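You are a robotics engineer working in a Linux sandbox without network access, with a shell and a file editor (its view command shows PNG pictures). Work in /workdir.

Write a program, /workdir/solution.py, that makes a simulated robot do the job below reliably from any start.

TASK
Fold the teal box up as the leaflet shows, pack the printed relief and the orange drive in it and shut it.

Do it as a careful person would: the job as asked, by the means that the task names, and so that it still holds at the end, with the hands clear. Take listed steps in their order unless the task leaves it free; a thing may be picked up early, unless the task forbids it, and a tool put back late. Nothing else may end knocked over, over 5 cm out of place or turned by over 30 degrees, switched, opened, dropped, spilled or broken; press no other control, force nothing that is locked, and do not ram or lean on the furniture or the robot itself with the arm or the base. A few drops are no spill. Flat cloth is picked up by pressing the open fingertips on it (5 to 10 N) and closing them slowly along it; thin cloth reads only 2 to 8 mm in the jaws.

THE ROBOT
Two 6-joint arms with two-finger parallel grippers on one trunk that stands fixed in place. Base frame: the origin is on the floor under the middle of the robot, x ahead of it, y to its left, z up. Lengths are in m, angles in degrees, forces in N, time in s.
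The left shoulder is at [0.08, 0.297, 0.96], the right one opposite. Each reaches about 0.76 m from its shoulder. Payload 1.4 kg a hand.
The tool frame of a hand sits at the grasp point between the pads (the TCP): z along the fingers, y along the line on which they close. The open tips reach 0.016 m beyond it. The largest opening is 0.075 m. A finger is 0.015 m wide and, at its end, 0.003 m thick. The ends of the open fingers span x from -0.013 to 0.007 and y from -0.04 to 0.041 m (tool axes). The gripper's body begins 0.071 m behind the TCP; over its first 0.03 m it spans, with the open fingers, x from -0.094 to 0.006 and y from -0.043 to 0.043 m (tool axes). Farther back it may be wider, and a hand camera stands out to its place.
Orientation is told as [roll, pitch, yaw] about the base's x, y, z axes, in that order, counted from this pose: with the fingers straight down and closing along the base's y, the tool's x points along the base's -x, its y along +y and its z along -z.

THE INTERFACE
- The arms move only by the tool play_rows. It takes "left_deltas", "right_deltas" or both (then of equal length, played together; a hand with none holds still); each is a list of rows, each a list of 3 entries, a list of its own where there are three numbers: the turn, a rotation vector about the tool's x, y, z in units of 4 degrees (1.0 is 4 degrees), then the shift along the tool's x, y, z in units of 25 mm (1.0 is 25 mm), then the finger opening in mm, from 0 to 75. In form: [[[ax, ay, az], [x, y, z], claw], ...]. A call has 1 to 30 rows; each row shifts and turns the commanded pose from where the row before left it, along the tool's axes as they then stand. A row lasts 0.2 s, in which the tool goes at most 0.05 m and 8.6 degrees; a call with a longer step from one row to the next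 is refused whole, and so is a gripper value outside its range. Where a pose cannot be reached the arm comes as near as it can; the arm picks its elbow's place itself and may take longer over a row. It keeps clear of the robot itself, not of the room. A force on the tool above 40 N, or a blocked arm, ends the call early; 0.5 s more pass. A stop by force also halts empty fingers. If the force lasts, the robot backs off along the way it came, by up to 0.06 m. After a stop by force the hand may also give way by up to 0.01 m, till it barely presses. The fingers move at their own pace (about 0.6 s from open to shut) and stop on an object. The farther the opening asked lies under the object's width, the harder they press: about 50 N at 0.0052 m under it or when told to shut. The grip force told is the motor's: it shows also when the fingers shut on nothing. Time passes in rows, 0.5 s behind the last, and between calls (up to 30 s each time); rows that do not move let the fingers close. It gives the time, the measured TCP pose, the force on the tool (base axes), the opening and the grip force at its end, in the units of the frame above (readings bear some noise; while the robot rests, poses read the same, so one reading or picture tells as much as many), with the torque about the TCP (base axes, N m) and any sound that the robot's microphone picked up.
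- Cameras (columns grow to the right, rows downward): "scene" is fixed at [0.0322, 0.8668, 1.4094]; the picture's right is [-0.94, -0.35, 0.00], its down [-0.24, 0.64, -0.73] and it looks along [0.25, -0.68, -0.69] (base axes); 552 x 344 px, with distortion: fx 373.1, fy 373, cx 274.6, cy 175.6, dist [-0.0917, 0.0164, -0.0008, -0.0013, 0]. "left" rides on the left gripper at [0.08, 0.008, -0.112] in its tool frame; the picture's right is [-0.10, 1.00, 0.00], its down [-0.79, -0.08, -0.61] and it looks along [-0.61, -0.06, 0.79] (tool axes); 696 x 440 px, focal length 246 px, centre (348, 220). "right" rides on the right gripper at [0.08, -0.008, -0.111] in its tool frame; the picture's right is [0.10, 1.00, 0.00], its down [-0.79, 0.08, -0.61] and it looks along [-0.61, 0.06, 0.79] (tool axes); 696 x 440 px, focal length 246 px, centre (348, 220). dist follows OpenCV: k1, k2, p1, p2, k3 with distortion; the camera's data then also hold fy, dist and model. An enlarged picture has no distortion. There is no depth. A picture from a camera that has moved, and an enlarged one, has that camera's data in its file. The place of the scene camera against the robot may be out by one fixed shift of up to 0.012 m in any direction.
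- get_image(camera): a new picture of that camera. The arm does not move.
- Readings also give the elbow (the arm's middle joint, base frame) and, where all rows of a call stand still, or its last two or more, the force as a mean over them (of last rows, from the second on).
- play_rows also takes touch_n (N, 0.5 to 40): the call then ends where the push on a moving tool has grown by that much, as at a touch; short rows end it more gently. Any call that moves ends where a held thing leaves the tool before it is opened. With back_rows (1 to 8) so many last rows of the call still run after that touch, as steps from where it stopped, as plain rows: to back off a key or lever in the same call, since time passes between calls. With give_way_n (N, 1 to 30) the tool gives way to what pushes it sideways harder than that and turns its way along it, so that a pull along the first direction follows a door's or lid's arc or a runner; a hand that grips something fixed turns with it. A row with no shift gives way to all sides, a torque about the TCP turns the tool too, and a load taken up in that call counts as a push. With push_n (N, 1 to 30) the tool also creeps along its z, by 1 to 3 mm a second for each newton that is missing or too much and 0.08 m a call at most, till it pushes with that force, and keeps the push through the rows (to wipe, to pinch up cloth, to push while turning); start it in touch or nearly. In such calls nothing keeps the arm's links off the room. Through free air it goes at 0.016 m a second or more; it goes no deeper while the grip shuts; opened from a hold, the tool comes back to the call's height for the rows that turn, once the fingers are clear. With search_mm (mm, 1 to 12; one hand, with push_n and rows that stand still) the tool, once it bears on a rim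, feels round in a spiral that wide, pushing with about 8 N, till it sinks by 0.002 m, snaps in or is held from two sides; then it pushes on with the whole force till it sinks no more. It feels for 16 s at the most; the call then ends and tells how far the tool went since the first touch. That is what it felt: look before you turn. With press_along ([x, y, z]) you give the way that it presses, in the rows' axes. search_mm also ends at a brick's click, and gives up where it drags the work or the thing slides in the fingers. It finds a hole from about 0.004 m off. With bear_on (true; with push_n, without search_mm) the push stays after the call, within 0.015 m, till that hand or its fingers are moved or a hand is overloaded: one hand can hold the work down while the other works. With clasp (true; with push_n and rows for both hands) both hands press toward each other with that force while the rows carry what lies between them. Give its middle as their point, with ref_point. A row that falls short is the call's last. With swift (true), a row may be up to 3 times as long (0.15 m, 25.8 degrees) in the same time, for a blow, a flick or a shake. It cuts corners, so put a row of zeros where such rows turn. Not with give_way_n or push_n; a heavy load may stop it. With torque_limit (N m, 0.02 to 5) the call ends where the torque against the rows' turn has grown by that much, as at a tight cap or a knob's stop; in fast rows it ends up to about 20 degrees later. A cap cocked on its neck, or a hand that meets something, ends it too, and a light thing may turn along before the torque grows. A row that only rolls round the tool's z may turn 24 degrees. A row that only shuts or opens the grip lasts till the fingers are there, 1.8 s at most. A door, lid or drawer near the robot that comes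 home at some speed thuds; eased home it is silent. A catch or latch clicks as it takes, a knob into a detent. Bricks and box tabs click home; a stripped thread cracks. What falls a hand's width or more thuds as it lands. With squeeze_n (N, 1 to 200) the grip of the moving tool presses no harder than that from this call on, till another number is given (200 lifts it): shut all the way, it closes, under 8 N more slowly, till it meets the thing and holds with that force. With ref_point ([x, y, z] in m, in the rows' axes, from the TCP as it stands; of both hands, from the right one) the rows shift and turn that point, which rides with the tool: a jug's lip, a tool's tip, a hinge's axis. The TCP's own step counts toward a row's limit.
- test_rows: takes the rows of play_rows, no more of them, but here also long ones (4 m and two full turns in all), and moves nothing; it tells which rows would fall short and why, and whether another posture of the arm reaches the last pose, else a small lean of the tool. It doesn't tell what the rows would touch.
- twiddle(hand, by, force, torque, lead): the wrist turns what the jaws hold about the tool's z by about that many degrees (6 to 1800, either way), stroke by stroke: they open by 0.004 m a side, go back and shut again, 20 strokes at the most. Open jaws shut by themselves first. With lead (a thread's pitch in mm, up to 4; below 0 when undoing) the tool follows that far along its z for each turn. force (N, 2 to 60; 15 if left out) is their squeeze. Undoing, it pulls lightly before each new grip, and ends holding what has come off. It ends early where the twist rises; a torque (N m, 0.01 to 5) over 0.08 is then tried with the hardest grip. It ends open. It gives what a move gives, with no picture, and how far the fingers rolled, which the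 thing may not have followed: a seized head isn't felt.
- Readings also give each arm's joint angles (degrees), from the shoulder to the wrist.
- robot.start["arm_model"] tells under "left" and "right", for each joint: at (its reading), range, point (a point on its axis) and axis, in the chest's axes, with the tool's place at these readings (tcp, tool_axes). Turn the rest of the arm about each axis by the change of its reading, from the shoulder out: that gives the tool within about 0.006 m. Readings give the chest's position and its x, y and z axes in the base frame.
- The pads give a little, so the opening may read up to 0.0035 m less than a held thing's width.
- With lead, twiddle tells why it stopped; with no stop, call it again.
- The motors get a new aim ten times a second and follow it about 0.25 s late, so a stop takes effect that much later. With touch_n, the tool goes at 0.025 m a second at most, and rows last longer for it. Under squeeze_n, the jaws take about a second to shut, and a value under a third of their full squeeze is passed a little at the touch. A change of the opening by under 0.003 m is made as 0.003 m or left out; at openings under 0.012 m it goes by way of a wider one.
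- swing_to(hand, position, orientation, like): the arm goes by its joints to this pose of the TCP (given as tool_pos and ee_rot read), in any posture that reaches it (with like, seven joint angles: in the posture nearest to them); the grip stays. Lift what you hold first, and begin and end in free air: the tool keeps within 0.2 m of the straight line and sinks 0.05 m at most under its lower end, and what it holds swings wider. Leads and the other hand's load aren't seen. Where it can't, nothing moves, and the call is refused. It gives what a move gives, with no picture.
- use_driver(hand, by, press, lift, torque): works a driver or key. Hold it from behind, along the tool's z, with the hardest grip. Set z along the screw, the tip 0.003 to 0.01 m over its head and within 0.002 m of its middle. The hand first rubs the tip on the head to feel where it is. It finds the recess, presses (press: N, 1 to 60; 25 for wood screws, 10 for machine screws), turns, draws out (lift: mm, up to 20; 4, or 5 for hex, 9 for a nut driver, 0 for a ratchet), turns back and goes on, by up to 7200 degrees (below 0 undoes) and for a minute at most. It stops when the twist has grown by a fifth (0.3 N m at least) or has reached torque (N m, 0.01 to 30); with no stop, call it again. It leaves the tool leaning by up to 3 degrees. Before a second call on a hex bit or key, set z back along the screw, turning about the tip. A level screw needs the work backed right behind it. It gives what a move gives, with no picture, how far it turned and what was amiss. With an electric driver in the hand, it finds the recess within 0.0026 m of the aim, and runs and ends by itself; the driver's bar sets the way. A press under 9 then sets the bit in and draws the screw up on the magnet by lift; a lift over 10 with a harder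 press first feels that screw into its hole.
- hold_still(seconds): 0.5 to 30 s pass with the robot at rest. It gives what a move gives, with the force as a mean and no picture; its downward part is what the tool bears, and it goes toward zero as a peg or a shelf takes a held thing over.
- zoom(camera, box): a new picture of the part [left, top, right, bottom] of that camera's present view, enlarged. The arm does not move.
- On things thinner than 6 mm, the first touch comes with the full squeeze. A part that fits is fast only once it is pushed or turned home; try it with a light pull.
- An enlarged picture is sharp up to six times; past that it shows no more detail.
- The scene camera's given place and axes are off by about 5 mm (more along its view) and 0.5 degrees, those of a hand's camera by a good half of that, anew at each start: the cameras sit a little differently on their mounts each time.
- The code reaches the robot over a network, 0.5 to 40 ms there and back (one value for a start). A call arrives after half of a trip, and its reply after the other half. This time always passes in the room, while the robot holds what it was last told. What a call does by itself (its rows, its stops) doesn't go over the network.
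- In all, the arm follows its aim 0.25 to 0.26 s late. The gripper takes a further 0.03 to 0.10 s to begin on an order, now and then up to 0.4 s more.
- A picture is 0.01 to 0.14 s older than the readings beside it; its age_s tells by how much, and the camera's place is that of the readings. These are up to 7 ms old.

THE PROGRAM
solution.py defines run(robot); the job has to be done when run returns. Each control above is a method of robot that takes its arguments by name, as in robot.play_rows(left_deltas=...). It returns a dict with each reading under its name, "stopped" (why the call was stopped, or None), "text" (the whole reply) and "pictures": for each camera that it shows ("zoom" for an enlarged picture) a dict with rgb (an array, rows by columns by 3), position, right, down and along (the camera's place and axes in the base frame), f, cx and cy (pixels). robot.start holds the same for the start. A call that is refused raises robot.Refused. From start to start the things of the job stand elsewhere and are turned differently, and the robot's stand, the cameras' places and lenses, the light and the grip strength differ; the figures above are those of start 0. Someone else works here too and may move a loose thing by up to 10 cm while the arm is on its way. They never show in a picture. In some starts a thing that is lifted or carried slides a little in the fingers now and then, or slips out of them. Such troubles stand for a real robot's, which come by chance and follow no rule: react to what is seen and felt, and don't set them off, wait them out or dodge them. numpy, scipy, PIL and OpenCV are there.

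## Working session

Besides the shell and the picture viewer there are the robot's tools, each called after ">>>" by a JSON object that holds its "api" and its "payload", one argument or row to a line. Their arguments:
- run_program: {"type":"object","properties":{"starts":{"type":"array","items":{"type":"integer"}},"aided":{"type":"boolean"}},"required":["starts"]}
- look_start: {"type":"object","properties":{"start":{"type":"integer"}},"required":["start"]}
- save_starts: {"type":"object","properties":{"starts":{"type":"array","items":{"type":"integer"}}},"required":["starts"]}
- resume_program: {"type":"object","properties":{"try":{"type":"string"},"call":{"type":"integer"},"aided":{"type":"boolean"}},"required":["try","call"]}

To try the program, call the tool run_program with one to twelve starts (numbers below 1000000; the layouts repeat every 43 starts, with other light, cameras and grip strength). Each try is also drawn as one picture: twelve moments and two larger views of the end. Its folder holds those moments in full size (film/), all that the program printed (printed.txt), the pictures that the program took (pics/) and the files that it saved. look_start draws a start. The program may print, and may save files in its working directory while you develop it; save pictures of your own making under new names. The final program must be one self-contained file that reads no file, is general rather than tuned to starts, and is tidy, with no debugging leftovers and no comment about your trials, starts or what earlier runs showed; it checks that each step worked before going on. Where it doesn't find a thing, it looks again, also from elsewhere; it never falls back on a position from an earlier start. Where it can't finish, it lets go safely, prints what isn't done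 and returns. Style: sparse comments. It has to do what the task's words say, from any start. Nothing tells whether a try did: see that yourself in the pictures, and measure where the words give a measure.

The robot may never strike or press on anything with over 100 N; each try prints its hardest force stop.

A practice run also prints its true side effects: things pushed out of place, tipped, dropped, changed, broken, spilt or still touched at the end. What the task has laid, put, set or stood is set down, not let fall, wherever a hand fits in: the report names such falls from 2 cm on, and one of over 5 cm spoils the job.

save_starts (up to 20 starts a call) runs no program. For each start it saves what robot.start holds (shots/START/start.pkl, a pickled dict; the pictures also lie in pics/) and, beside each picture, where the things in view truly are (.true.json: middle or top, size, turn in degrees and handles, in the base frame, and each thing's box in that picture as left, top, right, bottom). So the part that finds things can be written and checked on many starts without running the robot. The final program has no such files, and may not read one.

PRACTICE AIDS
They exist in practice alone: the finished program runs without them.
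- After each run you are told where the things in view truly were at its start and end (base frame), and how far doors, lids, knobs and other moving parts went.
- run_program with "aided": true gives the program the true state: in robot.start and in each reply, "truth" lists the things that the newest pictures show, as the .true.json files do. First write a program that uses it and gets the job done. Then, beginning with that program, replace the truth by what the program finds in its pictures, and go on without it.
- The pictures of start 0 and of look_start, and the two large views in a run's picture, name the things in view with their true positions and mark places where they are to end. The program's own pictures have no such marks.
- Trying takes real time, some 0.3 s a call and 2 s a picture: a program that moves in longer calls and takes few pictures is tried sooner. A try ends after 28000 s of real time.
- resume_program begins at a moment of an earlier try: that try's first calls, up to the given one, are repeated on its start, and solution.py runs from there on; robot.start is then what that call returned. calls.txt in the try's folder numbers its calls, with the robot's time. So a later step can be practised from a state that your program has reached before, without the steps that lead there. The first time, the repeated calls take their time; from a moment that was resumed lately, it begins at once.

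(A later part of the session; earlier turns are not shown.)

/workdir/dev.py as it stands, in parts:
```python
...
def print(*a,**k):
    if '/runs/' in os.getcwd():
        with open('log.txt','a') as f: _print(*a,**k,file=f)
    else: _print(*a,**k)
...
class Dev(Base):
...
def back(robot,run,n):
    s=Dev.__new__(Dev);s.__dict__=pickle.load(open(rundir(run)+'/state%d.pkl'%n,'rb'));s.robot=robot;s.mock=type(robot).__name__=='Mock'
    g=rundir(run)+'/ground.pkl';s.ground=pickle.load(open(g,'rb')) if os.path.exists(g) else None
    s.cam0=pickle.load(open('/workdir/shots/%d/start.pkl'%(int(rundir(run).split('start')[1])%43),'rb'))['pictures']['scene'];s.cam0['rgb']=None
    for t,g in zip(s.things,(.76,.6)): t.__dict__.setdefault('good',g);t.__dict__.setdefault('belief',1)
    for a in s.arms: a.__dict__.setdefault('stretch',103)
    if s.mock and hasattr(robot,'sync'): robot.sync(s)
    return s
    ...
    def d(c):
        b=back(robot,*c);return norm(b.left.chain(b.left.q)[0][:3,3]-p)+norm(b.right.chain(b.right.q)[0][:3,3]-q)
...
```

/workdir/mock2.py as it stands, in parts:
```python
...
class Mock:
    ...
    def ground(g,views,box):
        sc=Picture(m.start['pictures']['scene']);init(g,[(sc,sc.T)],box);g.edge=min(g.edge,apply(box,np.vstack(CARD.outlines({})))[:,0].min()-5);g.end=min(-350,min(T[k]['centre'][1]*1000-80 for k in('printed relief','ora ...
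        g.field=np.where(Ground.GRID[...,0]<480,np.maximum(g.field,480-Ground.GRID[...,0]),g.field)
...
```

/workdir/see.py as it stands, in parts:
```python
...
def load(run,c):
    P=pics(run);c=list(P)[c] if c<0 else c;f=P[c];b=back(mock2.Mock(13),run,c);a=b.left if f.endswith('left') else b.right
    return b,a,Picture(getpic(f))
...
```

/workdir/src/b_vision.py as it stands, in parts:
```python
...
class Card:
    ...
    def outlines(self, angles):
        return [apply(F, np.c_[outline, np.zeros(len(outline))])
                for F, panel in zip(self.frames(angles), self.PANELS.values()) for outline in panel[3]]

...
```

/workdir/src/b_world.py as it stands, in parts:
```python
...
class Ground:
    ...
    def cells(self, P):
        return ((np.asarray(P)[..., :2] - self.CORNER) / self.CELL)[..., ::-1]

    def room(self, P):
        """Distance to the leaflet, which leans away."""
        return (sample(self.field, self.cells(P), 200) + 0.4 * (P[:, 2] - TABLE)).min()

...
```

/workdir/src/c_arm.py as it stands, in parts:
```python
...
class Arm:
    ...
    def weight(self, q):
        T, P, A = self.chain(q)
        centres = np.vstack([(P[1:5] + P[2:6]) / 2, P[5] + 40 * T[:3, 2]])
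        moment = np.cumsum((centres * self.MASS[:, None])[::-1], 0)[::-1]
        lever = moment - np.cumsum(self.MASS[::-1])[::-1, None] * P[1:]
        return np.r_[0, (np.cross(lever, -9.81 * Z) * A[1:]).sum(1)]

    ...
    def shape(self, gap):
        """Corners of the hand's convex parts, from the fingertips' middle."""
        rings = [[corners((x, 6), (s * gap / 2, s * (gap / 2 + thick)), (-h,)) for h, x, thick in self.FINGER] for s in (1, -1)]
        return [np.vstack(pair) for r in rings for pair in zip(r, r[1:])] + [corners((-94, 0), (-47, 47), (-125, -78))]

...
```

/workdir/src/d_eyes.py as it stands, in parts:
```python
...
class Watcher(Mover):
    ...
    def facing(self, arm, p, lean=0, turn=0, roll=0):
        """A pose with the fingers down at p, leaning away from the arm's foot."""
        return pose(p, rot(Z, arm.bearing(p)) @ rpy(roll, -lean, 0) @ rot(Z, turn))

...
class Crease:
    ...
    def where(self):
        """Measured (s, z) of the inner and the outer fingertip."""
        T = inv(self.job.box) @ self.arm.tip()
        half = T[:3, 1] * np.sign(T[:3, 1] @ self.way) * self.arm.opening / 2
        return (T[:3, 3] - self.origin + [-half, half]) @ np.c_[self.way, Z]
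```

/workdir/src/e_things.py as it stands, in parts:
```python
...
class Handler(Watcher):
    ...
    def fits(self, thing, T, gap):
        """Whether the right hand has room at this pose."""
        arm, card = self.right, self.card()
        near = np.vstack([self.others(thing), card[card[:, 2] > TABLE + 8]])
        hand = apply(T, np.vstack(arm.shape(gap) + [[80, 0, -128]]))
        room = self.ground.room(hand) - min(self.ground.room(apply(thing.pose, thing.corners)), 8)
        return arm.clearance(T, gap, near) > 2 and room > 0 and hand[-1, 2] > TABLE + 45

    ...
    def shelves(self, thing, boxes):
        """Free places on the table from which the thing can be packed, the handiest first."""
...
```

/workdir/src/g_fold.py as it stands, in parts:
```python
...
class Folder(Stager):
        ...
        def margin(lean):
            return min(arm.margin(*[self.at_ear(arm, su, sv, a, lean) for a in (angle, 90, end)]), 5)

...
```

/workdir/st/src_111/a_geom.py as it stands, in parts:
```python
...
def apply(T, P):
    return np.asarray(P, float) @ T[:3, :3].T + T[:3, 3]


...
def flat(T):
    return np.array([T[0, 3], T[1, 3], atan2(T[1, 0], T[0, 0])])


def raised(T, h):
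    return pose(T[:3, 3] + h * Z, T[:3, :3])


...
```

View /workdir/v/m.png

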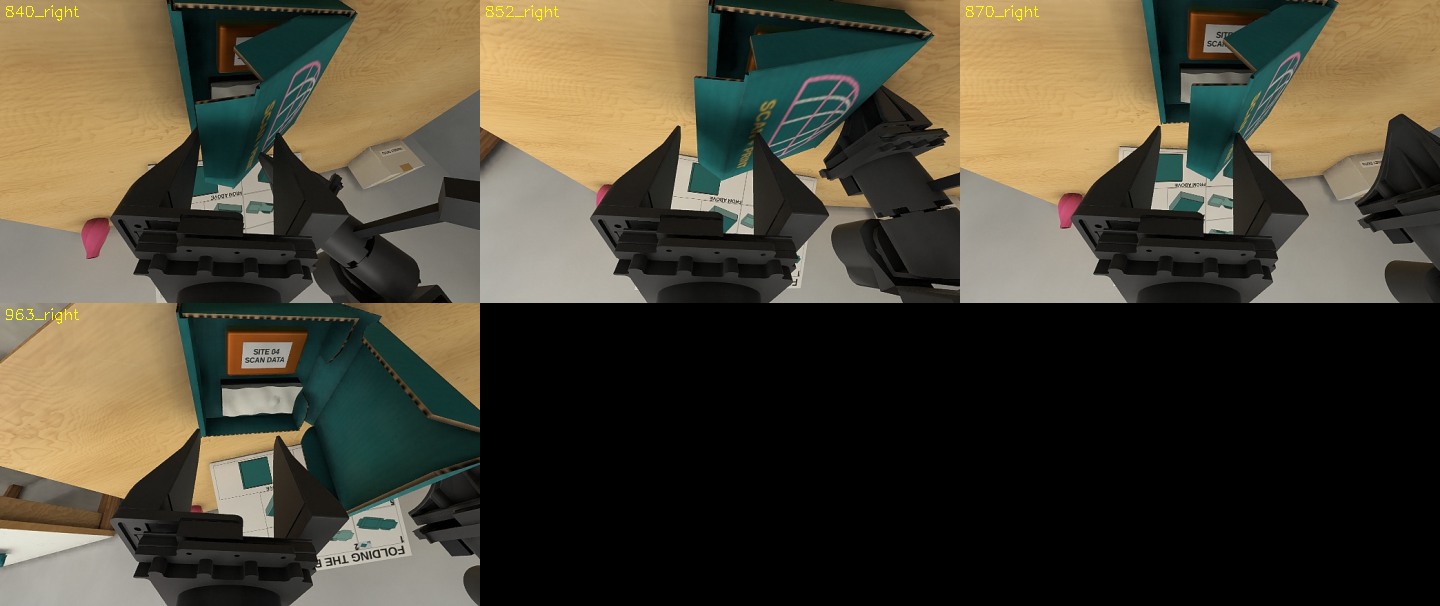

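```bash
cd /workdir; cat > /tmp/q.py <<'E'
import sys;sys.path.insert(0,'/workdir')
from dev import *
for n in (755,763,764,765,766,767,768,769,770,771,772,773,784,785):
    try: d=pickle.load(open('runs/119_start5/state%d.pkl'%n,'rb'))
    except Exception as e: print(n,e);continue
    a=d['left'];print(n,'q',a.q,'sent',a.sent,'meant',a.meant,a.goal[:3,3],a.caution)
print(a.limits)
E
python3 /tmp/q.py; grep -n "STOP" -B6 runs/119_start5/log.txt | head -40 | cut -c1-200; grep -v "sight" runs/119_start3/log.txt | awk '/>> pack/{f=1} f' | head -40 | cut -c1-190
```

```text
755 q [-27.8   9.6 101.4  65.8  92.3   2.8] sent [-28.1   9.4 100.4  66.3  92.3   3.1] meant [-27.8   9.7 100.   66.6  92.2   3. ] [290. 430. 930.] 0
763 q [-27.8   9.6 101.5  65.8  92.3   2.8] sent [-28.1   9.4 100.4  66.3  92.3   3.1] meant [-27.8   9.7 100.   66.6  92.2   3. ] [290. 430. 930.] 0
764 q [-27.7   9.6 101.   66.2  91.9   3. ] sent [-28.1   9.4 100.4  66.3  92.3   3.1] meant [-27.8   9.7  99.8  66.8  92.2   3. ] [290. 430. 931.] 0
765 q [-18.7  31.5  98.8  46.2  91.5 -16.8] sent [-27.8   9.7  99.6  67.   92.2   3. ] meant [-18.9  31.1  98.3  47.   92.1 -16.8] [369.9 426.4 815. ] 0
766 q [-18.7  31.4  98.9  46.2  91.5 -16.8] sent [-18.6  31.5  98.   46.7  92.  -17.1] meant [-18.9  31.1  98.3  47.   92.1 -16.8] [369.9 426.4 815. ] 0
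767 q [-18.7  31.4  98.9  46.2  91.5 -16.8] sent [-18.6  31.5  98.   46.7  92.  -17.1] meant [-18.9  31.1  98.3  47.   92.1 -16.8] [369.3 426.  817.2] 0
768 q [-40.7  64.1  54.4  83.6  61.6 -45.9] sent [-18.6  31.5  98.   46.7  92.  -17.1] meant [-40.6  64.2  53.   87.   61.9 -45.5] [367.  486.9 805.7] 0
769 q [-40.7  64.3  53.5  83.7  61.8 -45.4] sent [-40.7  64.3  53.5  83.7  61.8 -45.4] meant [-40.7  64.3  53.5  83.7  61.8 -45.4] [374.4 493.  796.3] 4
770 q [-40.6  64.2  53.8  83.5  61.8 -45.3] sent [-40.7  64.3  53.5  83.7  61.8 -45.4] meant [-40.7  64.3  53.5  83.7  61.8 -45.4] [374.4 493.  796.3] 4
771 q [-40.6  64.2  53.8  83.5  61.8 -45.3] sent [-40.7  64.3  53.5  83.7  61.8 -45.4] meant [-40.7  64.3  53.5  83.7  61.8 -45.4] [374.4 493.  796.3] 4
772 q [-40.6  64.2  53.8  83.5  61.8 -45.3] sent [-40.7  64.3  53.5  83.7  61.8 -45.4] meant [-40.7  64.3  53.5  83.7  61.8 -45.4] [374.4 493.  796.3] 4
773 q [-40.4  63.4  54.9  83.7  61.9 -45.2] sent [-40.4  63.4  54.9  83.7  61.9 -45.2] meant [-40.4  63.4  54.9  83.7  61.9 -45.2] [371.8 488.9 799.2] 8
784 q [-40.4  63.4  54.9  83.7  61.9 -45.2] sent [-40.4  63.4  54.9  83.7  61.9 -45.2] meant [-40.4  63.4  54.9  83.7  61.9 -45.2] [371.8 488.9 799.2] 8
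785 q [-40.5  62.4  55.4  83.8  61.9 -45.2] sent [-40.5  62.4  55.4  83.8  61.9 -45.2] meant [-40.5  62.4  55.4  83.8  61.9 -45.2] [371.5 489.3 804.8] 12
[[-148.  -88.    2.  -88.    2. -118.]
 [ 173.  118.  175.   88.  178.  118.]]
114-382 look l 205 0.85 [385.6 150.4  -2.5] [-21.4  -3.6   0.5] top=37/37
115-385 sq in [-25.5   2.9] out [32.   1.7] F [ 2.2 -0.1 20.3] gap 57.5 2 top=46 inn=4
116-386 roll in [-30.5   2.2] out [ 8.3 21.9] F [ 1.4 -2.2 20.3] gap 43.5 0 top=85 inn=10
117-391 look l 210 0.82 [385.4 150.4  -2.6] [-21.6  -3.6   0.4] top=47/46
118-395 sq in [-25.3   2.5] out [28.8  1.2] F [ 1.2 -0.6 20.4] gap 54.1 2 top=52 inn=3
119-396 roll in [-30.4   2.6] out [ 2.7 19.5] F [ 1.1 -1.8 19.6] gap 37.1 0 top=94 inn=8
120:397 STOP stopped in row 7 (left hand): the held thing left the tool; the commanded pose is now the measured one
121:398 STOP stopped in row 1 (left hand): the held thing left the tool; the commanded pose is now the measured one
--
136-459 look r 136 0.96 [395.8 178.7  -3.1] [-15.2   5.7   0.9] 
137-459 >> roll_over t=722
138-461 up in [-39.5  82.6] out [ 4.9 22. ] F [ -0.7 -11.4   2.3] gap 75.1 0 s-=85 fe-=102 fro=91 top=72 fe+=97
139-465 155.6584785444474 in [-32.4  64.7] out [ 0.6 29.4] F [ 0.5 -3.1 -0.3] gap 48.3 2 bac=2 fe-=93 fro=86 top=76 fe+=90
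140-467 170 in [-32.   51.6] out [ 4.2 24.4] F [ 0.  -0.1  0.5] gap 45.2 0 s-=89 fe-=89 fro=82 top=92 inn=3
141-470 185 in [-35.3  43.4] out [ 3.5 20.2] F [-1.  -3.2  6.2] gap 45.2 0 inn=14 s+=90
142:471 STOP stopped in row 2 (right hand): the held thing left the tool; the commanded pose is now the measured one
143-473 200 in [-33.5  36.1] out [ 1.5 18.6] F [-0.6 -2.5  6.9] gap 39.1 2 fro=85 top=88 inn=33
144:474 STOP stopped in row 2 (right hand): the held thing left the tool; the commanded pose is now the measured one
--
161-527 roll in [-37.1   2.4] out [11.7 28. ] F [ 4.2  0.2 11.8] gap 55.1 5 w+=56
162-532 look l 112 0.88 [350.1 133.2   1.8] [-20.9   1.2  -0.2] w+=25/28
163-537 sq in [-34.4   2.2] out [31.9  2. ] F [ 2.8  1.2 19.4] gap 66.3 10 w+=30
164-538 roll in [-39.8   2.4] out [-1.2 22.6] F [ 3.3 -0.5 10.6] gap 43.5 2 w+=94
165-539 over in [-37.6   2.7] out [-15.3  14.5] F [ 5.   1.1 10.4] gap 25.2 0 w+=115
166-544 look l 111 0.89 [347.5 132.5   2.9] [-21.5   1.5  -0.1] w+=67/67
167:550 STOP stopped in row 6 (left hand): the force on the tool passed its limit at 40 N (the readings are from after the stop); the commanded pose is now the measured one
168-Trouble: a move was cut short: stopped in row 6 (left hand): the force on the tool passed its limit at 40 N (the readings are from after the stop); the commanded pose is now the measured one
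169-550 >> recover t=853
170-560 look l 237 0.81 [335.2 126.9   7.1] [-20.8  -1.1   0.1] 
171-560 >> crease_lid t=867
172-562 >> raise_flap wing+ t=869
173-566 look l 102 0.86 [333.8 128.1   6.6] [-22.2   0.1  -0.4] w+=66/67
174:571 STOP stopped in row 5 (left hand): the force on the tool passed its limit at 40 N (the readings are from after the stop); the commanded pose is now the measured one
--
225-755 >> shut t=1163
226-755 >> steady t=1163
227-759 look r 219 0.56 [373.7 141.4   0.8] [-19.3   2.4  -0.2] 
228-763 steady in [-5.8 47.6] out [-5.8 47.6] F [0.1 1.  8.4] gap 0.0 25 top=91 inn=88 fla=49
229-767 look l 194 0.60 [370.8 138.7   0.6] [-22.2  -0.3  -0.4] fla=49/49 top=83/93 inn=96/86
230-767 >> raise_lid t=1176
506 >> pack t=835
510 look l 220 0.84 [357.1 145.9  -1.8] [-2.9  4.9  0.2] 
512 spy relief None
512 spy drive None
518 spy drive 0.86 1.00 [ 590. -311.  160.] [1. 4. 3.]
518 >> take drive [ 591.9 -311.7  160. ] t=849
522 spy drive 0.88 1.00 [ 591. -312.  157.] [2. 3. 0.]
530 >> put [390.3 150.8 -91.8] t=869
540 look l 229 0.85 [357.3 145.3  -1.8] [-2.7  4.3  0.2] 
542 spy relief None
542 spy drive 0.81 1.00 [389. 143.  88.] [-2.  2. -1.]
548 spy relief 0.91 1.00 [ 640. -112.   71.] [ 2.  6. -1.]
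548 >> pull relief t=896
Trouble: the relief is out of reach
548 >> recover t=896
557 look l 270 0.88 [358.3 144.6  -1.8] [-1.7  3.6  0.2] 
557 >> pack t=911
561 look l 240 0.91 [356.6 144.8  -1.9] [-3.4  3.8  0.1] 
563 spy relief None
563 spy drive 0.81 1.00 [391. 144.  89.] [0. 3. 0.]
569 spy relief 0.91 1.00 [ 641. -112.   72.] [3. 6. 0.]
569 >> pull relief t=924
Trouble: the relief is out of reach
569 >> recover t=924
578 look l 278 0.88 [357.9 144.9  -1.8] [-2.1  3.9  0.2] 
578 >> pack t=939
582 look l 232 0.87 [356.1 145.   -1.9] [-3.9  4.   0.1] 
584 spy relief None
584 spy drive 0.80 1.00 [390. 143.  89.] [-1.  2.  0.]
590 spy relief 0.91 1.00 [ 641. -112.   71.] [ 3.  6. -1.]
590 >> pull relief t=952
Trouble: the relief is out of reach
590 >> recover t=952
599 look l 264 0.86 [358.3 144.8  -1.9] [-1.7  3.8  0.1] 
599 >> pack t=968
603 look l 229 0.87 [356.4 144.7  -1.9] [-3.6  3.7  0.1] fla=52/57
605 spy relief None
605 spy drive 0.81 1.00 [390. 143.  89.] [-1.  2.  0.]
611 spy relief 0.90 1.00 [ 640. -112.   71.] [ 2.  6. -1.]
611 >> pull relief t=981
```

```bash
cd /workdir; cat src/e_things.py
```

```text
from d_eyes import *


class Handler(Watcher):
    """Finds, shifts and carries the things to pack."""

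    def __init__(self, robot):
        super().__init__(robot)
        self.things = [Thing('relief', (118, 52, 16), 0.76), Thing('drive', (95, 52, 18), 0.6)]

    def note(self, *words):
        pass

    def lift(self, arm, height, gap=None):
        self.go(arm, aim(arm.goal, gap), raised(arm.goal, max(TABLE + height - arm.goal[2, 3], 1)))

    def lookouts(self):
        spots = ((330, -210, 0, 0), (400, -130, 22, -35), (390, -260, 22, 35), (290, -60, -6, 0), (290, -340, -6, 0),
                 (370, 60, 15, 0), (470, -200, 30, 0))
        return [self.facing(self.right, np.array([x, y, TABLE + 200]), lean, turn) for x, y, lean, turn in spots]

    def spy(self, thing, pic, eye, share=0.9):
        """Looks for the thing in one picture; true if it was seen clearly."""
        x, y = Ground.GRID[..., 0], Ground.GRID[..., 1]
        found = thing.find(pic, eye, (x > self.ground.edge) & (y > self.ground.end) & (x < 820) & (self.ground.field > -30))
        self.note(None, thing, found)
        if not found:
            return False
        quality, seen, P = found
        sure = quality > thing.good - 0.04 * self.setbacks and seen > share
        if sure or thing.pose is None or quality * seen > thing.belief:
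            inside = self.angle('front') > 80 and np.abs(apply(inv(self.box), P[:3, 3])[:2]).max() < 80
            thing.pose, thing.belief = raised(P, 3 * inside), 1 if sure else quality * seen
        return sure and norm((P - eye)[:3, 3]) < 520

    def search(self, things):
        arm, missing = self.right, list(things)
        self.lift(arm, 150, 75)
        for T in self.lookouts():
            if missing:
                self.travel(arm, T, 75)
                pic = self.picture(arm)
                missing = [thing for thing in missing if not self.spy(thing, pic, arm.eye())]
        for thing in missing:
            if thing.pose is None:
                raise Trouble('the %s is not to be seen' % thing.name)

    def survey(self):
        """Maps the table and finds the things on it."""
        for T in self.lookouts()[:2]:
            self.travel(self.right, T, 75)
            self.picture(self.right)
        views, self.views = [(pic, arm.eye(q)) for pic, arm, q in self.views], []
        self.ground = Ground(views, self.box)
        self.search([thing for thing in self.things if not any(self.spy(thing, *view) for view in views[:-3:-1])])

    def locate(self, thing):
        """Takes a close look at the thing, and searches for it if it has gone."""
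        arm = self.right
        for attempt in range(3):
            p = thing.pose[:3, 3]
            out = unit((p - arm.pivots[0]) * [1, 1, 0])
            views = [self.facing(arm, p - back * out + 130 * Z, lean, 25 * attempt)
                     for back, lean in ((0, 0), (-30, -8), (40, 12), (90, 25), (140, 35), (200, 40))]
            self.lift(arm, 110, 75)
            self.travel(arm, next((T for T in views if arm.margin(T) > 5), views[-1]), 75)
            if self.spy(thing, self.picture(arm), arm.eye(), 0.75):
                return
            thing.pose = None
            self.search([thing])
        raise Trouble('the %s is not to be made out' % thing.name)

    def card(self, B=None):
        return apply(self.box if B is None else B, CARD.place(CARD.frames(self.angles), slice(None, None, 3)))

    def others(self, thing):
        return np.vstack([apply(other.pose, other.points) for other in self.things if other is not thing])

    def fits(self, thing, T, gap):
        """Whether the right hand has room at this pose."""
        arm, card = self.right, self.card()
        near = np.vstack([self.others(thing), card[card[:, 2] > TABLE + 8]])
        hand = apply(T, np.vstack(arm.shape(gap) + [[80, 0, -128]]))
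        room = self.ground.room(hand) - min(self.ground.room(apply(thing.pose, thing.corners)), 8)
        return arm.clearance(T, gap, near) > 2 and room > 0 and hand[-1, 2] > TABLE + 45

    def grip(self, P, lean):
        return P @ pose([4 * sin(lean), 0, 6.5 + 4 * sin(lean)], rpy(0, -lean, 0))

    def grips(self, P, lean):
        """The reachable ones of the two ways to hold a thing across its width."""
        options = [self.grip(P @ pose(R=rot(Z, turn)), lean) for turn in (0, 180)]
        return [T for T in options if self.right.margin(T, raised(T, 65), T @ pose(-60 * Z)) > 7]

    def carry(self, thing, targets, leans, height):
        """Brings the thing to the first target that can be reached. None if there is none."""
        picks = [(lean, T, gap) for gap in (75, 63) for lean in leans for T in self.grips(thing.pose, lean) if self.fits(thing, T, gap)]
        plan = next(((*pick, G) for Q in targets for pick in picks for G in self.grips(Q, pick[0]) if self.fits(thing, G, 52)), None)
        if plan is None:
            return None
        lean, T, gap, G = plan
        if self.take(thing, T, gap, lean):
            self.bring(G, lean, height)
            thing.pose = G @ inv(self.grip(np.eye(4), lean))
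            self.put(G)
        return True

    def take(self, thing, T, gap, lean):
        arm, before = self.right, thing.pose
        self.travel(arm, raised(T @ pose(-60 * Z), 35), 75)
        self.go(arm, T @ pose(-60 * Z))
        if not thing.boxed():
            if not self.spy(thing, self.picture(arm), arm.eye(), 0.55):
                return False
            along, across, yaw = flat(inv(before) @ thing.pose)
            if abs(along) > 25 or abs(across) > 15 or abs(wrap(yaw, 180)) > 15:
                return False
            T = before @ pose(across * Y, rot(Z, wrap(yaw, 180))) @ inv(before) @ T
        self.go(arm, aim(T @ pose(-32 * Z), gap))
        self.settle(arm)
        self.go(arm, T, T, pace=7)
        if arm.miss()[2] < 6:
            self.go(arm, aim(T, 55), *[aim(T, 40)] * 5, squeeze_n=40)
            if 45 < arm.opening < 56:
                self.held = T, lean
                return True
        self.go(arm, *[aim(T, gap)] * 3, T @ pose(-60 * Z))
        return False

    def bring(self, G, lean, height):
        """Carries the held thing level and low to above G."""
        arm, tilt = self.right, rpy(0, -lean, 0)
        self.go(arm, raised(arm.goal, max(G[2, 3] + height - arm.goal[2, 3], 1)), pace=15)
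        way = [pose([*P[:2, 3], G[2, 3] + height], rot(Z, atan2(-P[0, 1], P[1, 1])) @ tilt) for P in self.route(arm, raised(G, height))]
        self.go(arm, *way, pace=25)
        self.settle(arm)
        if not 45 < arm.opening < 56:
            raise Trouble('a thing slipped from the fingers')

    def put(self, G):
        arm = self.right
        self.go(arm, raised(G, 12), pace=10)
        if arm.miss()[2] > 9:
            raise Trouble('a thing met something on its way down')
        self.go(arm, raised(G, -3), raised(G, -3), pace=4)
        self.held = None
        self.go(arm, *[aim(raised(G, -1), 58)] * 4, raised(G, 25), pace=8)
        self.go(arm, raised(G, 70), aim(raised(G, 100), 75))

    def slide(self, arm, path, gap, press):
        """Presses on something with the fingertips and takes it along."""
        T, G = path[0], path[-1]
        self.travel(arm, raised(T, 75), gap)
        self.go(arm, raised(T, 10))
        self.settle(arm, 3)
        self.go(arm, raised(T, -3), aim(T, gap, -press * Z), pace=4)
        before, lead = arm.tip(), np.zeros(3)

        def toward(P, way):
            return aim(P, gap, 0.33 * press * way / max(norm(way), 3) - press * Z)

        def short():
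            return (G - T - arm.tip() + before)[:3, 3] * [1, 1, 0]

        self.go(arm, toward(T, (path[1] - T)[:3, 3]), *[toward(B, (B - A)[:3, 3]) for A, B in zip(path, path[1:])])
        for _ in range(3):
            if norm(short()) > 4:
                lead += 0.7 * short()
                self.go(arm, toward(pose(lead) @ G, short()))
        G = pose(-short()) @ G
        self.go(arm, aim(G, gap, -press * Z), G, raised(G, 110))

    def pull(self, thing, targets):
        """Slides a thing that can't be gripped where it lies."""
        arm, P = self.right, thing.pose

        def swept(Q):
            return min(thing.distance(pose(p, P[:3, :3]), self.others(thing)) for p in np.linspace(P, Q, 12)[2:, :3, 3])

        for Q in sorted(targets[:40], key=lambda Q: swept(Q) < 3)[:4]:
            for lean, turn in ((0, 0), (20, 0), (32, 90), (32, -90), (45, 90), (45, -90), (56, 90), (56, -90)):
                T = self.facing(arm, P[:3, 3] + (thing.size[2] + 2 * sin(lean)) * Z, lean, turn)
                steps = np.linspace(0, 1, int(norm((Q - P)[:3, 3]) / 12) + 2)
                path = [self.facing(arm, T[:3, 3] + t * (Q - P)[:3, 3], lean, turn) for t in steps]
                if arm.margin(*[aim(K, 0, -7 * Z) for K in (T, path[-1])], raised(T, 75)) > 6 and self.fits(thing, T, 0):
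                    self.slide(arm, path, 0, 7)
                    thing.pose = pose(Q[:3, 3], P[:3, :3])
                    return
        raise Trouble('the %s is out of reach' % thing.name)

    def in_way(self, thing, P, boxes, spare=0):
        """Whether a thing at P would hinder the box on its way through these poses, or the work at the last."""
        u, v, _ = np.abs(apply(inv(boxes[-1]), apply(P, thing.points))).T - spare
        if self.angle('front') < 80 and ((u < 138) & (v < 200) | (u < 55) & (v < 238)).any():
            return True
        gaps = [thing.distance(P, self.card(B)) for B in boxes]
        return min(gaps) < (spare or min(gaps[0], 3) - 4)

    def shelves(self, thing, boxes):
        """Free places on the table from which the thing can be packed, the handiest first."""
        places = sorted(corners(range(310, 520, 20), range(-400, -40, 20), (90, 50, 130)),
                        key=lambda p: norm((p - [400, -190, 90]) * [1, 1, 0.7]))
        found, others = [], self.others(thing)
        for Q in (planar(*p) for p in places):
            P = apply(Q, thing.corners)
            if (min(self.ground.room(P) - 15, self.ground.support(P), thing.distance(Q, others) - 18) > 12
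                    and not self.in_way(thing, Q, boxes, 12) and self.grips(Q, 30)):
                found.append(Q)
            if len(found) == 25:
                break
        return found

    def shift_aside(self, thing, boxes):
        targets = self.shelves(thing, boxes)
        if not targets:
            raise Trouble('there is no room for the %s' % thing.name)
        if not self.carry(thing, targets, (10, 0, 20, 30, 38), 58 if self.angles else 36):
            self.pull(thing, targets)
        self.locate(thing)

    def clear(self, boxes):
        for thing in sorted(self.things, key=lambda thing: thing.pose[0, 3]):
            if not thing.boxed() and self.in_way(thing, thing.pose, boxes):
                self.park(self.left)
                self.locate(thing)
                for _ in range(4):
                    if self.in_way(thing, thing.pose, boxes):
                        self.shift_aside(thing, boxes)
```

```bash
cd /workdir; cat > /tmp/q.py <<'E'
import sys;sys.path.insert(0,'/workdir')
from dev import *
class R: start={}
d=pickle.load(open('runs/119_start5/state768.pkl','rb'));print(d['left'].error, d['left'].SAG*d['left'].weight(d['left'].q))
for f in sorted(glob.glob('runs/119_*')):
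    n=max(int(x.split('state')[1][:-4]) for x in glob.glob(f+'/state*.pkl'))
    mx={h:(-99,0) for h in('left','right')}
    for k in range(60,n):
        try:d=pickle.load(open(f+'/state%d.pkl'%k,'rb'))
        except: continue
        for h in mx: mx[h]=max(mx[h],(round(d[h].q[3],1),round(d[h].meant[3],1)))
    print(f,[(h,d[h].error[:6],mx[h]) for h in mx])
b=back(R,(119,3),548);t=b.things[0];arm=b.right;P=t.pose
T0=b.shelves(t,[b.box]);print(len(T0),[flat(q) for q in T0[:4]],b.ground.room(apply(P,t.corners)),arm.caution)
for Q in T0[:1]:
  for lean, turn in ((0, 0), (20, 0), (32, 90), (32, -90), (45, 90), (45, -90), (56, 90), (56, -90)):
    T = b.facing(arm, P[:3, 3] + (t.size[2] + 2 * sin(lean)) * Z, lean, turn);G=b.facing(arm,T[:3,3]+(Q-P)[:3,3],lean,turn)
    hand = apply(T, np.vstack(arm.shape(0) + [[80, 0, -128]]))
    print(lean,turn,arm.margin(aim(T,0,-7*Z)),arm.margin(aim(G,0,-7*Z)),arm.margin(raised(T,75)),b.fits(t,T,0),b.ground.room(hand),hand[-1,2])
E
python3 /tmp/q.py; cat src/b_world.py | sed -n 1,55p
```

```text
[-0.  -0.6  0.7  3.5 -0.8 -1.3 -0.8  2.2 -3.  -0.2 -0.2 -0.1] [ 0.   0.7  0.3 -0.1  0.1 -0. ]
runs/119_start0 [('left', array([-0. , -0.2, -0.5, -1.4, -0.6, -5.1]), (np.float64(84.9), np.float64(84.9))), ('right', array([-0. ,  0.4, -1.3, -1. , -2. ,  0.2]), (np.float64(79.1), np.float64(79.6)))]
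runs/119_start12 [('left', array([ 0. , -0.8,  0.1, -3.7,  0.8,  0.3]), (np.float64(83.9), np.float64(83.6))), ('right', array([ 0. , -0.8,  0. , -0.1, -0.2, -0.3]), (np.float64(71.9), np.float64(71.4)))]
runs/119_start16 [('left', array([-0. , -0.1,  0.4,  3. ,  0.4,  2.2]), (np.float64(67.0), np.float64(66.2))), ('right', array([ 0. , -0.1, -0.8, -0.9,  1.9,  1.3]), (np.float64(83.7), np.float64(83.6)))]
runs/119_start19 [('left', array([ 0. , -0.5,  0.6,  2.3, -0.4, -2.7]), (np.float64(85.0), np.float64(85.6))), ('right', array([-0. ,  0.3, -0.9,  1.6,  0.8, -2. ]), (np.float64(80.2), np.float64(79.7)))]
runs/119_start2 [('left', array([-0. , -0.8,  0.1, -1.6,  0.2, -2.4]), (np.float64(87.2), np.float64(87.0))), ('right', array([-0. , -0.7,  0.1,  1.7, -0.8,  1.2]), (np.float64(71.1), np.float64(70.7)))]
runs/119_start21 [('left', array([ 0. , -0.7,  0.2,  2.6, -0.3,  2.8]), (np.float64(73.0), np.float64(71.3))), ('right', array([-0. , -0.3,  0.1,  1.6,  1.1, -0.4]), (np.float64(79.2), np.float64(79.1)))]
runs/119_start22 [('left', array([-0. , -0.9, -0.2, -3.2, -1.3,  1.1]), (np.float64(84.1), np.float64(83.4))), ('right', array([-0. , -0.1, -0.9, -0.3, -1.3, -1. ]), (np.float64(78.6), np.float64(77.8)))]
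runs/119_start25 [('left', array([-0. , -0.7, -0.2, -2.3,  0.3,  3.2]), (np.float64(87.2), np.float64(87.0))), ('right', array([-0. , -0. , -0.6,  1.7, -0.1, -1.6]), (np.float64(82.7), np.float64(87.0)))]
runs/119_start3 [('left', array([ 0. , -0.7,  0.2, -0.5,  0.4, -2.3]), (np.float64(83.0), np.float64(83.3))), ('right', array([ 0. , -0.6, -0.3,  0.8, -0.8, -2.9]), (np.float64(70.6), np.float64(70.6)))]
runs/119_start5 [('left', array([-0. , -0.6,  0.7,  3.5, -0.8, -1.3]), (np.float64(84.1), np.float64(83.8))), ('right', array([ 0. , -0.8,  0.2, -0.6,  0.8, -3.2]), (np.float64(83.1), np.float64(83.1)))]
runs/119_start7 [('left', array([ 0. , -0.3,  0. ,  3.6,  0.9,  3. ]), (np.float64(68.4), np.float64(68.6))), ('right', array([ 0. , -0.1, -0.5,  0.3,  0.4, -1.8]), (np.float64(81.9), np.float64(81.5)))]
runs/119_start9 [('left', array([ 0. , -0.7, -0.2, -3. ,  2.4,  1.7]), (np.float64(87.9), np.float64(87.0))), ('right', array([-0. , -0.5,  0.2,  1. , -0.5, -0.2]), (np.float64(72.4), np.float64(72.3)))]
25 [array([ 390., -200.,   90.]), array([ 390., -180.,   90.]), array([ 410., -200.,   90.]), array([ 410., -180.,   90.])] -7.549961566925049 0
0 0 -75.21148674046404 51.15092992944148 -83.24235947275113 False -24.688760375976564 884.0
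20 0 -17.689454438281203 46.09997637076296 -25.738315380068766 False -23.306808887305124 849.6030842811941
32 90 30.36338992262253 23.591666544731055 29.46398335625169 False -22.18865046994665 865.609994836489
32 -90 35.970730124901294 15.205735512115552 34.94639223533518 False -22.18865046994665 865.609994836489
45 90 30.0791173471477 -8.776398969769616 28.864463288212576 False -21.45770187341791 847.9238815542512
45 -90 35.97715128702802 -28.095942199529645 34.65131678483769 False -21.45770187341791 847.9238815542512
56 90 29.534626278311478 -39.58782208727894 28.10020608411689 False -20.818637653962195 829.2347667893656
56 -90 35.690707783488975 -56.994495645550046 34.16402508932519 False -20.818637653962195 829.2347667893656
from b_vision import *


def corners(xs, ys, zs):
    return np.array([(x, y, z) for x in xs for y in ys for z in zs], float)


class Ground:
    """A plan of the table: its near edge, its right end, and how much room there is at each place."""
    CELL, CORNER = 5.0, np.array([50, -700])
    GRID = np.dstack([*(CORNER[:, None, None] + CELL * np.mgrid[:180, :290]), np.full((180, 290), TABLE)])

    def __init__(self, views, box):
        seen = wood = 0
        for pic, T in views:
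            px = pic.project(T, self.GRID)
            near = 1 / (1 + (norm(self.GRID - T[:3, 3], axis=2) / 350) ** 4)
            seen, wood = seen + near * sample(pic.shown, px), wood + near * sample(pic.shown * pic.wood, px)
        card = np.zeros(self.GRID.shape[:2], 'u1')
        for outline in CARD.outlines({}):
            cv2.fillConvexPoly(card, np.int32(self.cells(apply(box, outline)) + 0.5), 1)
        wood, known = wood > 0.55 * seen + 1e-3, (seen > 1e-2) & (card == 0)
        x, y = self.GRID[..., 0], self.GRID[..., 1]

        def begin(region, axis):
            share = (wood & region).sum(axis) / ((known & region).sum(axis) + 5)
            return np.argmax(np.convolve(share > 0.6, np.ones(10), 'valid') > 9)

        self.edge = x[begin((y > -250) & (y < 450), 1), 0]
        self.end = y[0, begin((x > self.edge + 30) & (x < self.edge + 220), 0)]
        taken = ~wood & (cv2.dilate(card, np.ones((3, 3), 'u1')) == 0) & (x > self.edge + 120) & (y > self.end + 30)
        disc = cv2.getStructuringElement(cv2.MORPH_ELLIPSE, (19, 19))
        blocked = cv2.dilate(cv2.morphologyEx(taken.astype('u1'), cv2.MORPH_OPEN, disc), np.ones((7, 7), 'u1')) & taken
        self.field = self.CELL * (cv2.distanceTransform(1 - blocked, cv2.DIST_L2, 5) - cv2.distanceTransform(blocked, cv2.DIST_L2, 5))

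    def cells(self, P):
        return ((np.asarray(P)[..., :2] - self.CORNER) / self.CELL)[..., ::-1]

    def room(self, P):
        """Distance to the leaflet, which leans away."""
        return (sample(self.field, self.cells(P), 200) + 0.4 * (P[:, 2] - TABLE)).min()

    def support(self, P):
        return (P[:, :2] - [self.edge, self.end]).min()


class Thing:
    """A block-shaped thing to pack. Its pose has x along its length; `good` is the quality of a match that can be trusted."""

    def __init__(self, name, size, good):
        self.name, self.size, self.good, self.pose, self.belief = name, size, good, None, 0
        length, width, height = size
        self.corners = corners((-length / 2, length / 2), (-width / 2, width / 2), (0, height))
        self.points = corners(np.linspace(-0.5, 0.5, 13) * length, np.linspace(-0.5, 0.5, 7) * width, (0, height + 5))
```

```bash
cd /workdir; cat > /tmp/q.py <<'E'
import sys;sys.path.insert(0,'/workdir')
from dev import *
ims=[]
for f in sorted(glob.glob('runs/119_*')):
    g=pickle.load(open(f+'/ground.pkl','rb'));n=sorted(int(x.split('state')[1][:-4]) for x in glob.glob(f+'/state*.pkl'))
    d=next(d for d in (pickle.load(open(f+'/state%d.pkl'%k,'rb')) for k in n) if all(t.pose is not None for t in d['things']))
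    im=np.dstack([np.where(g.field<0,60,220).astype('u1')]*3).copy()
    for t in d['things']: cv2.polylines(im,[cv2.convexHull(np.int32(g.cells(apply(t.pose,t.corners))))],True,(0,0,255))
    for o in CARD.outlines({}): cv2.polylines(im,[np.int32(g.cells(apply(d['box'],o)))],True,(128,128,0))
    im=cv2.resize(im[::-1,::-1],None,fx=1.3,fy=1.3);cv2.putText(im,f[14:],(5,225),0,.6,(0,128,0),2);ims.append(im)
cv2.imwrite('v/m.png',np.vstack([np.hstack(ims[i:i+4]) for i in (0,4,8)]))
E
python3 /tmp/q.py; cp runs/119_start3/film.png v/f.png
```

```text
(no output)
```

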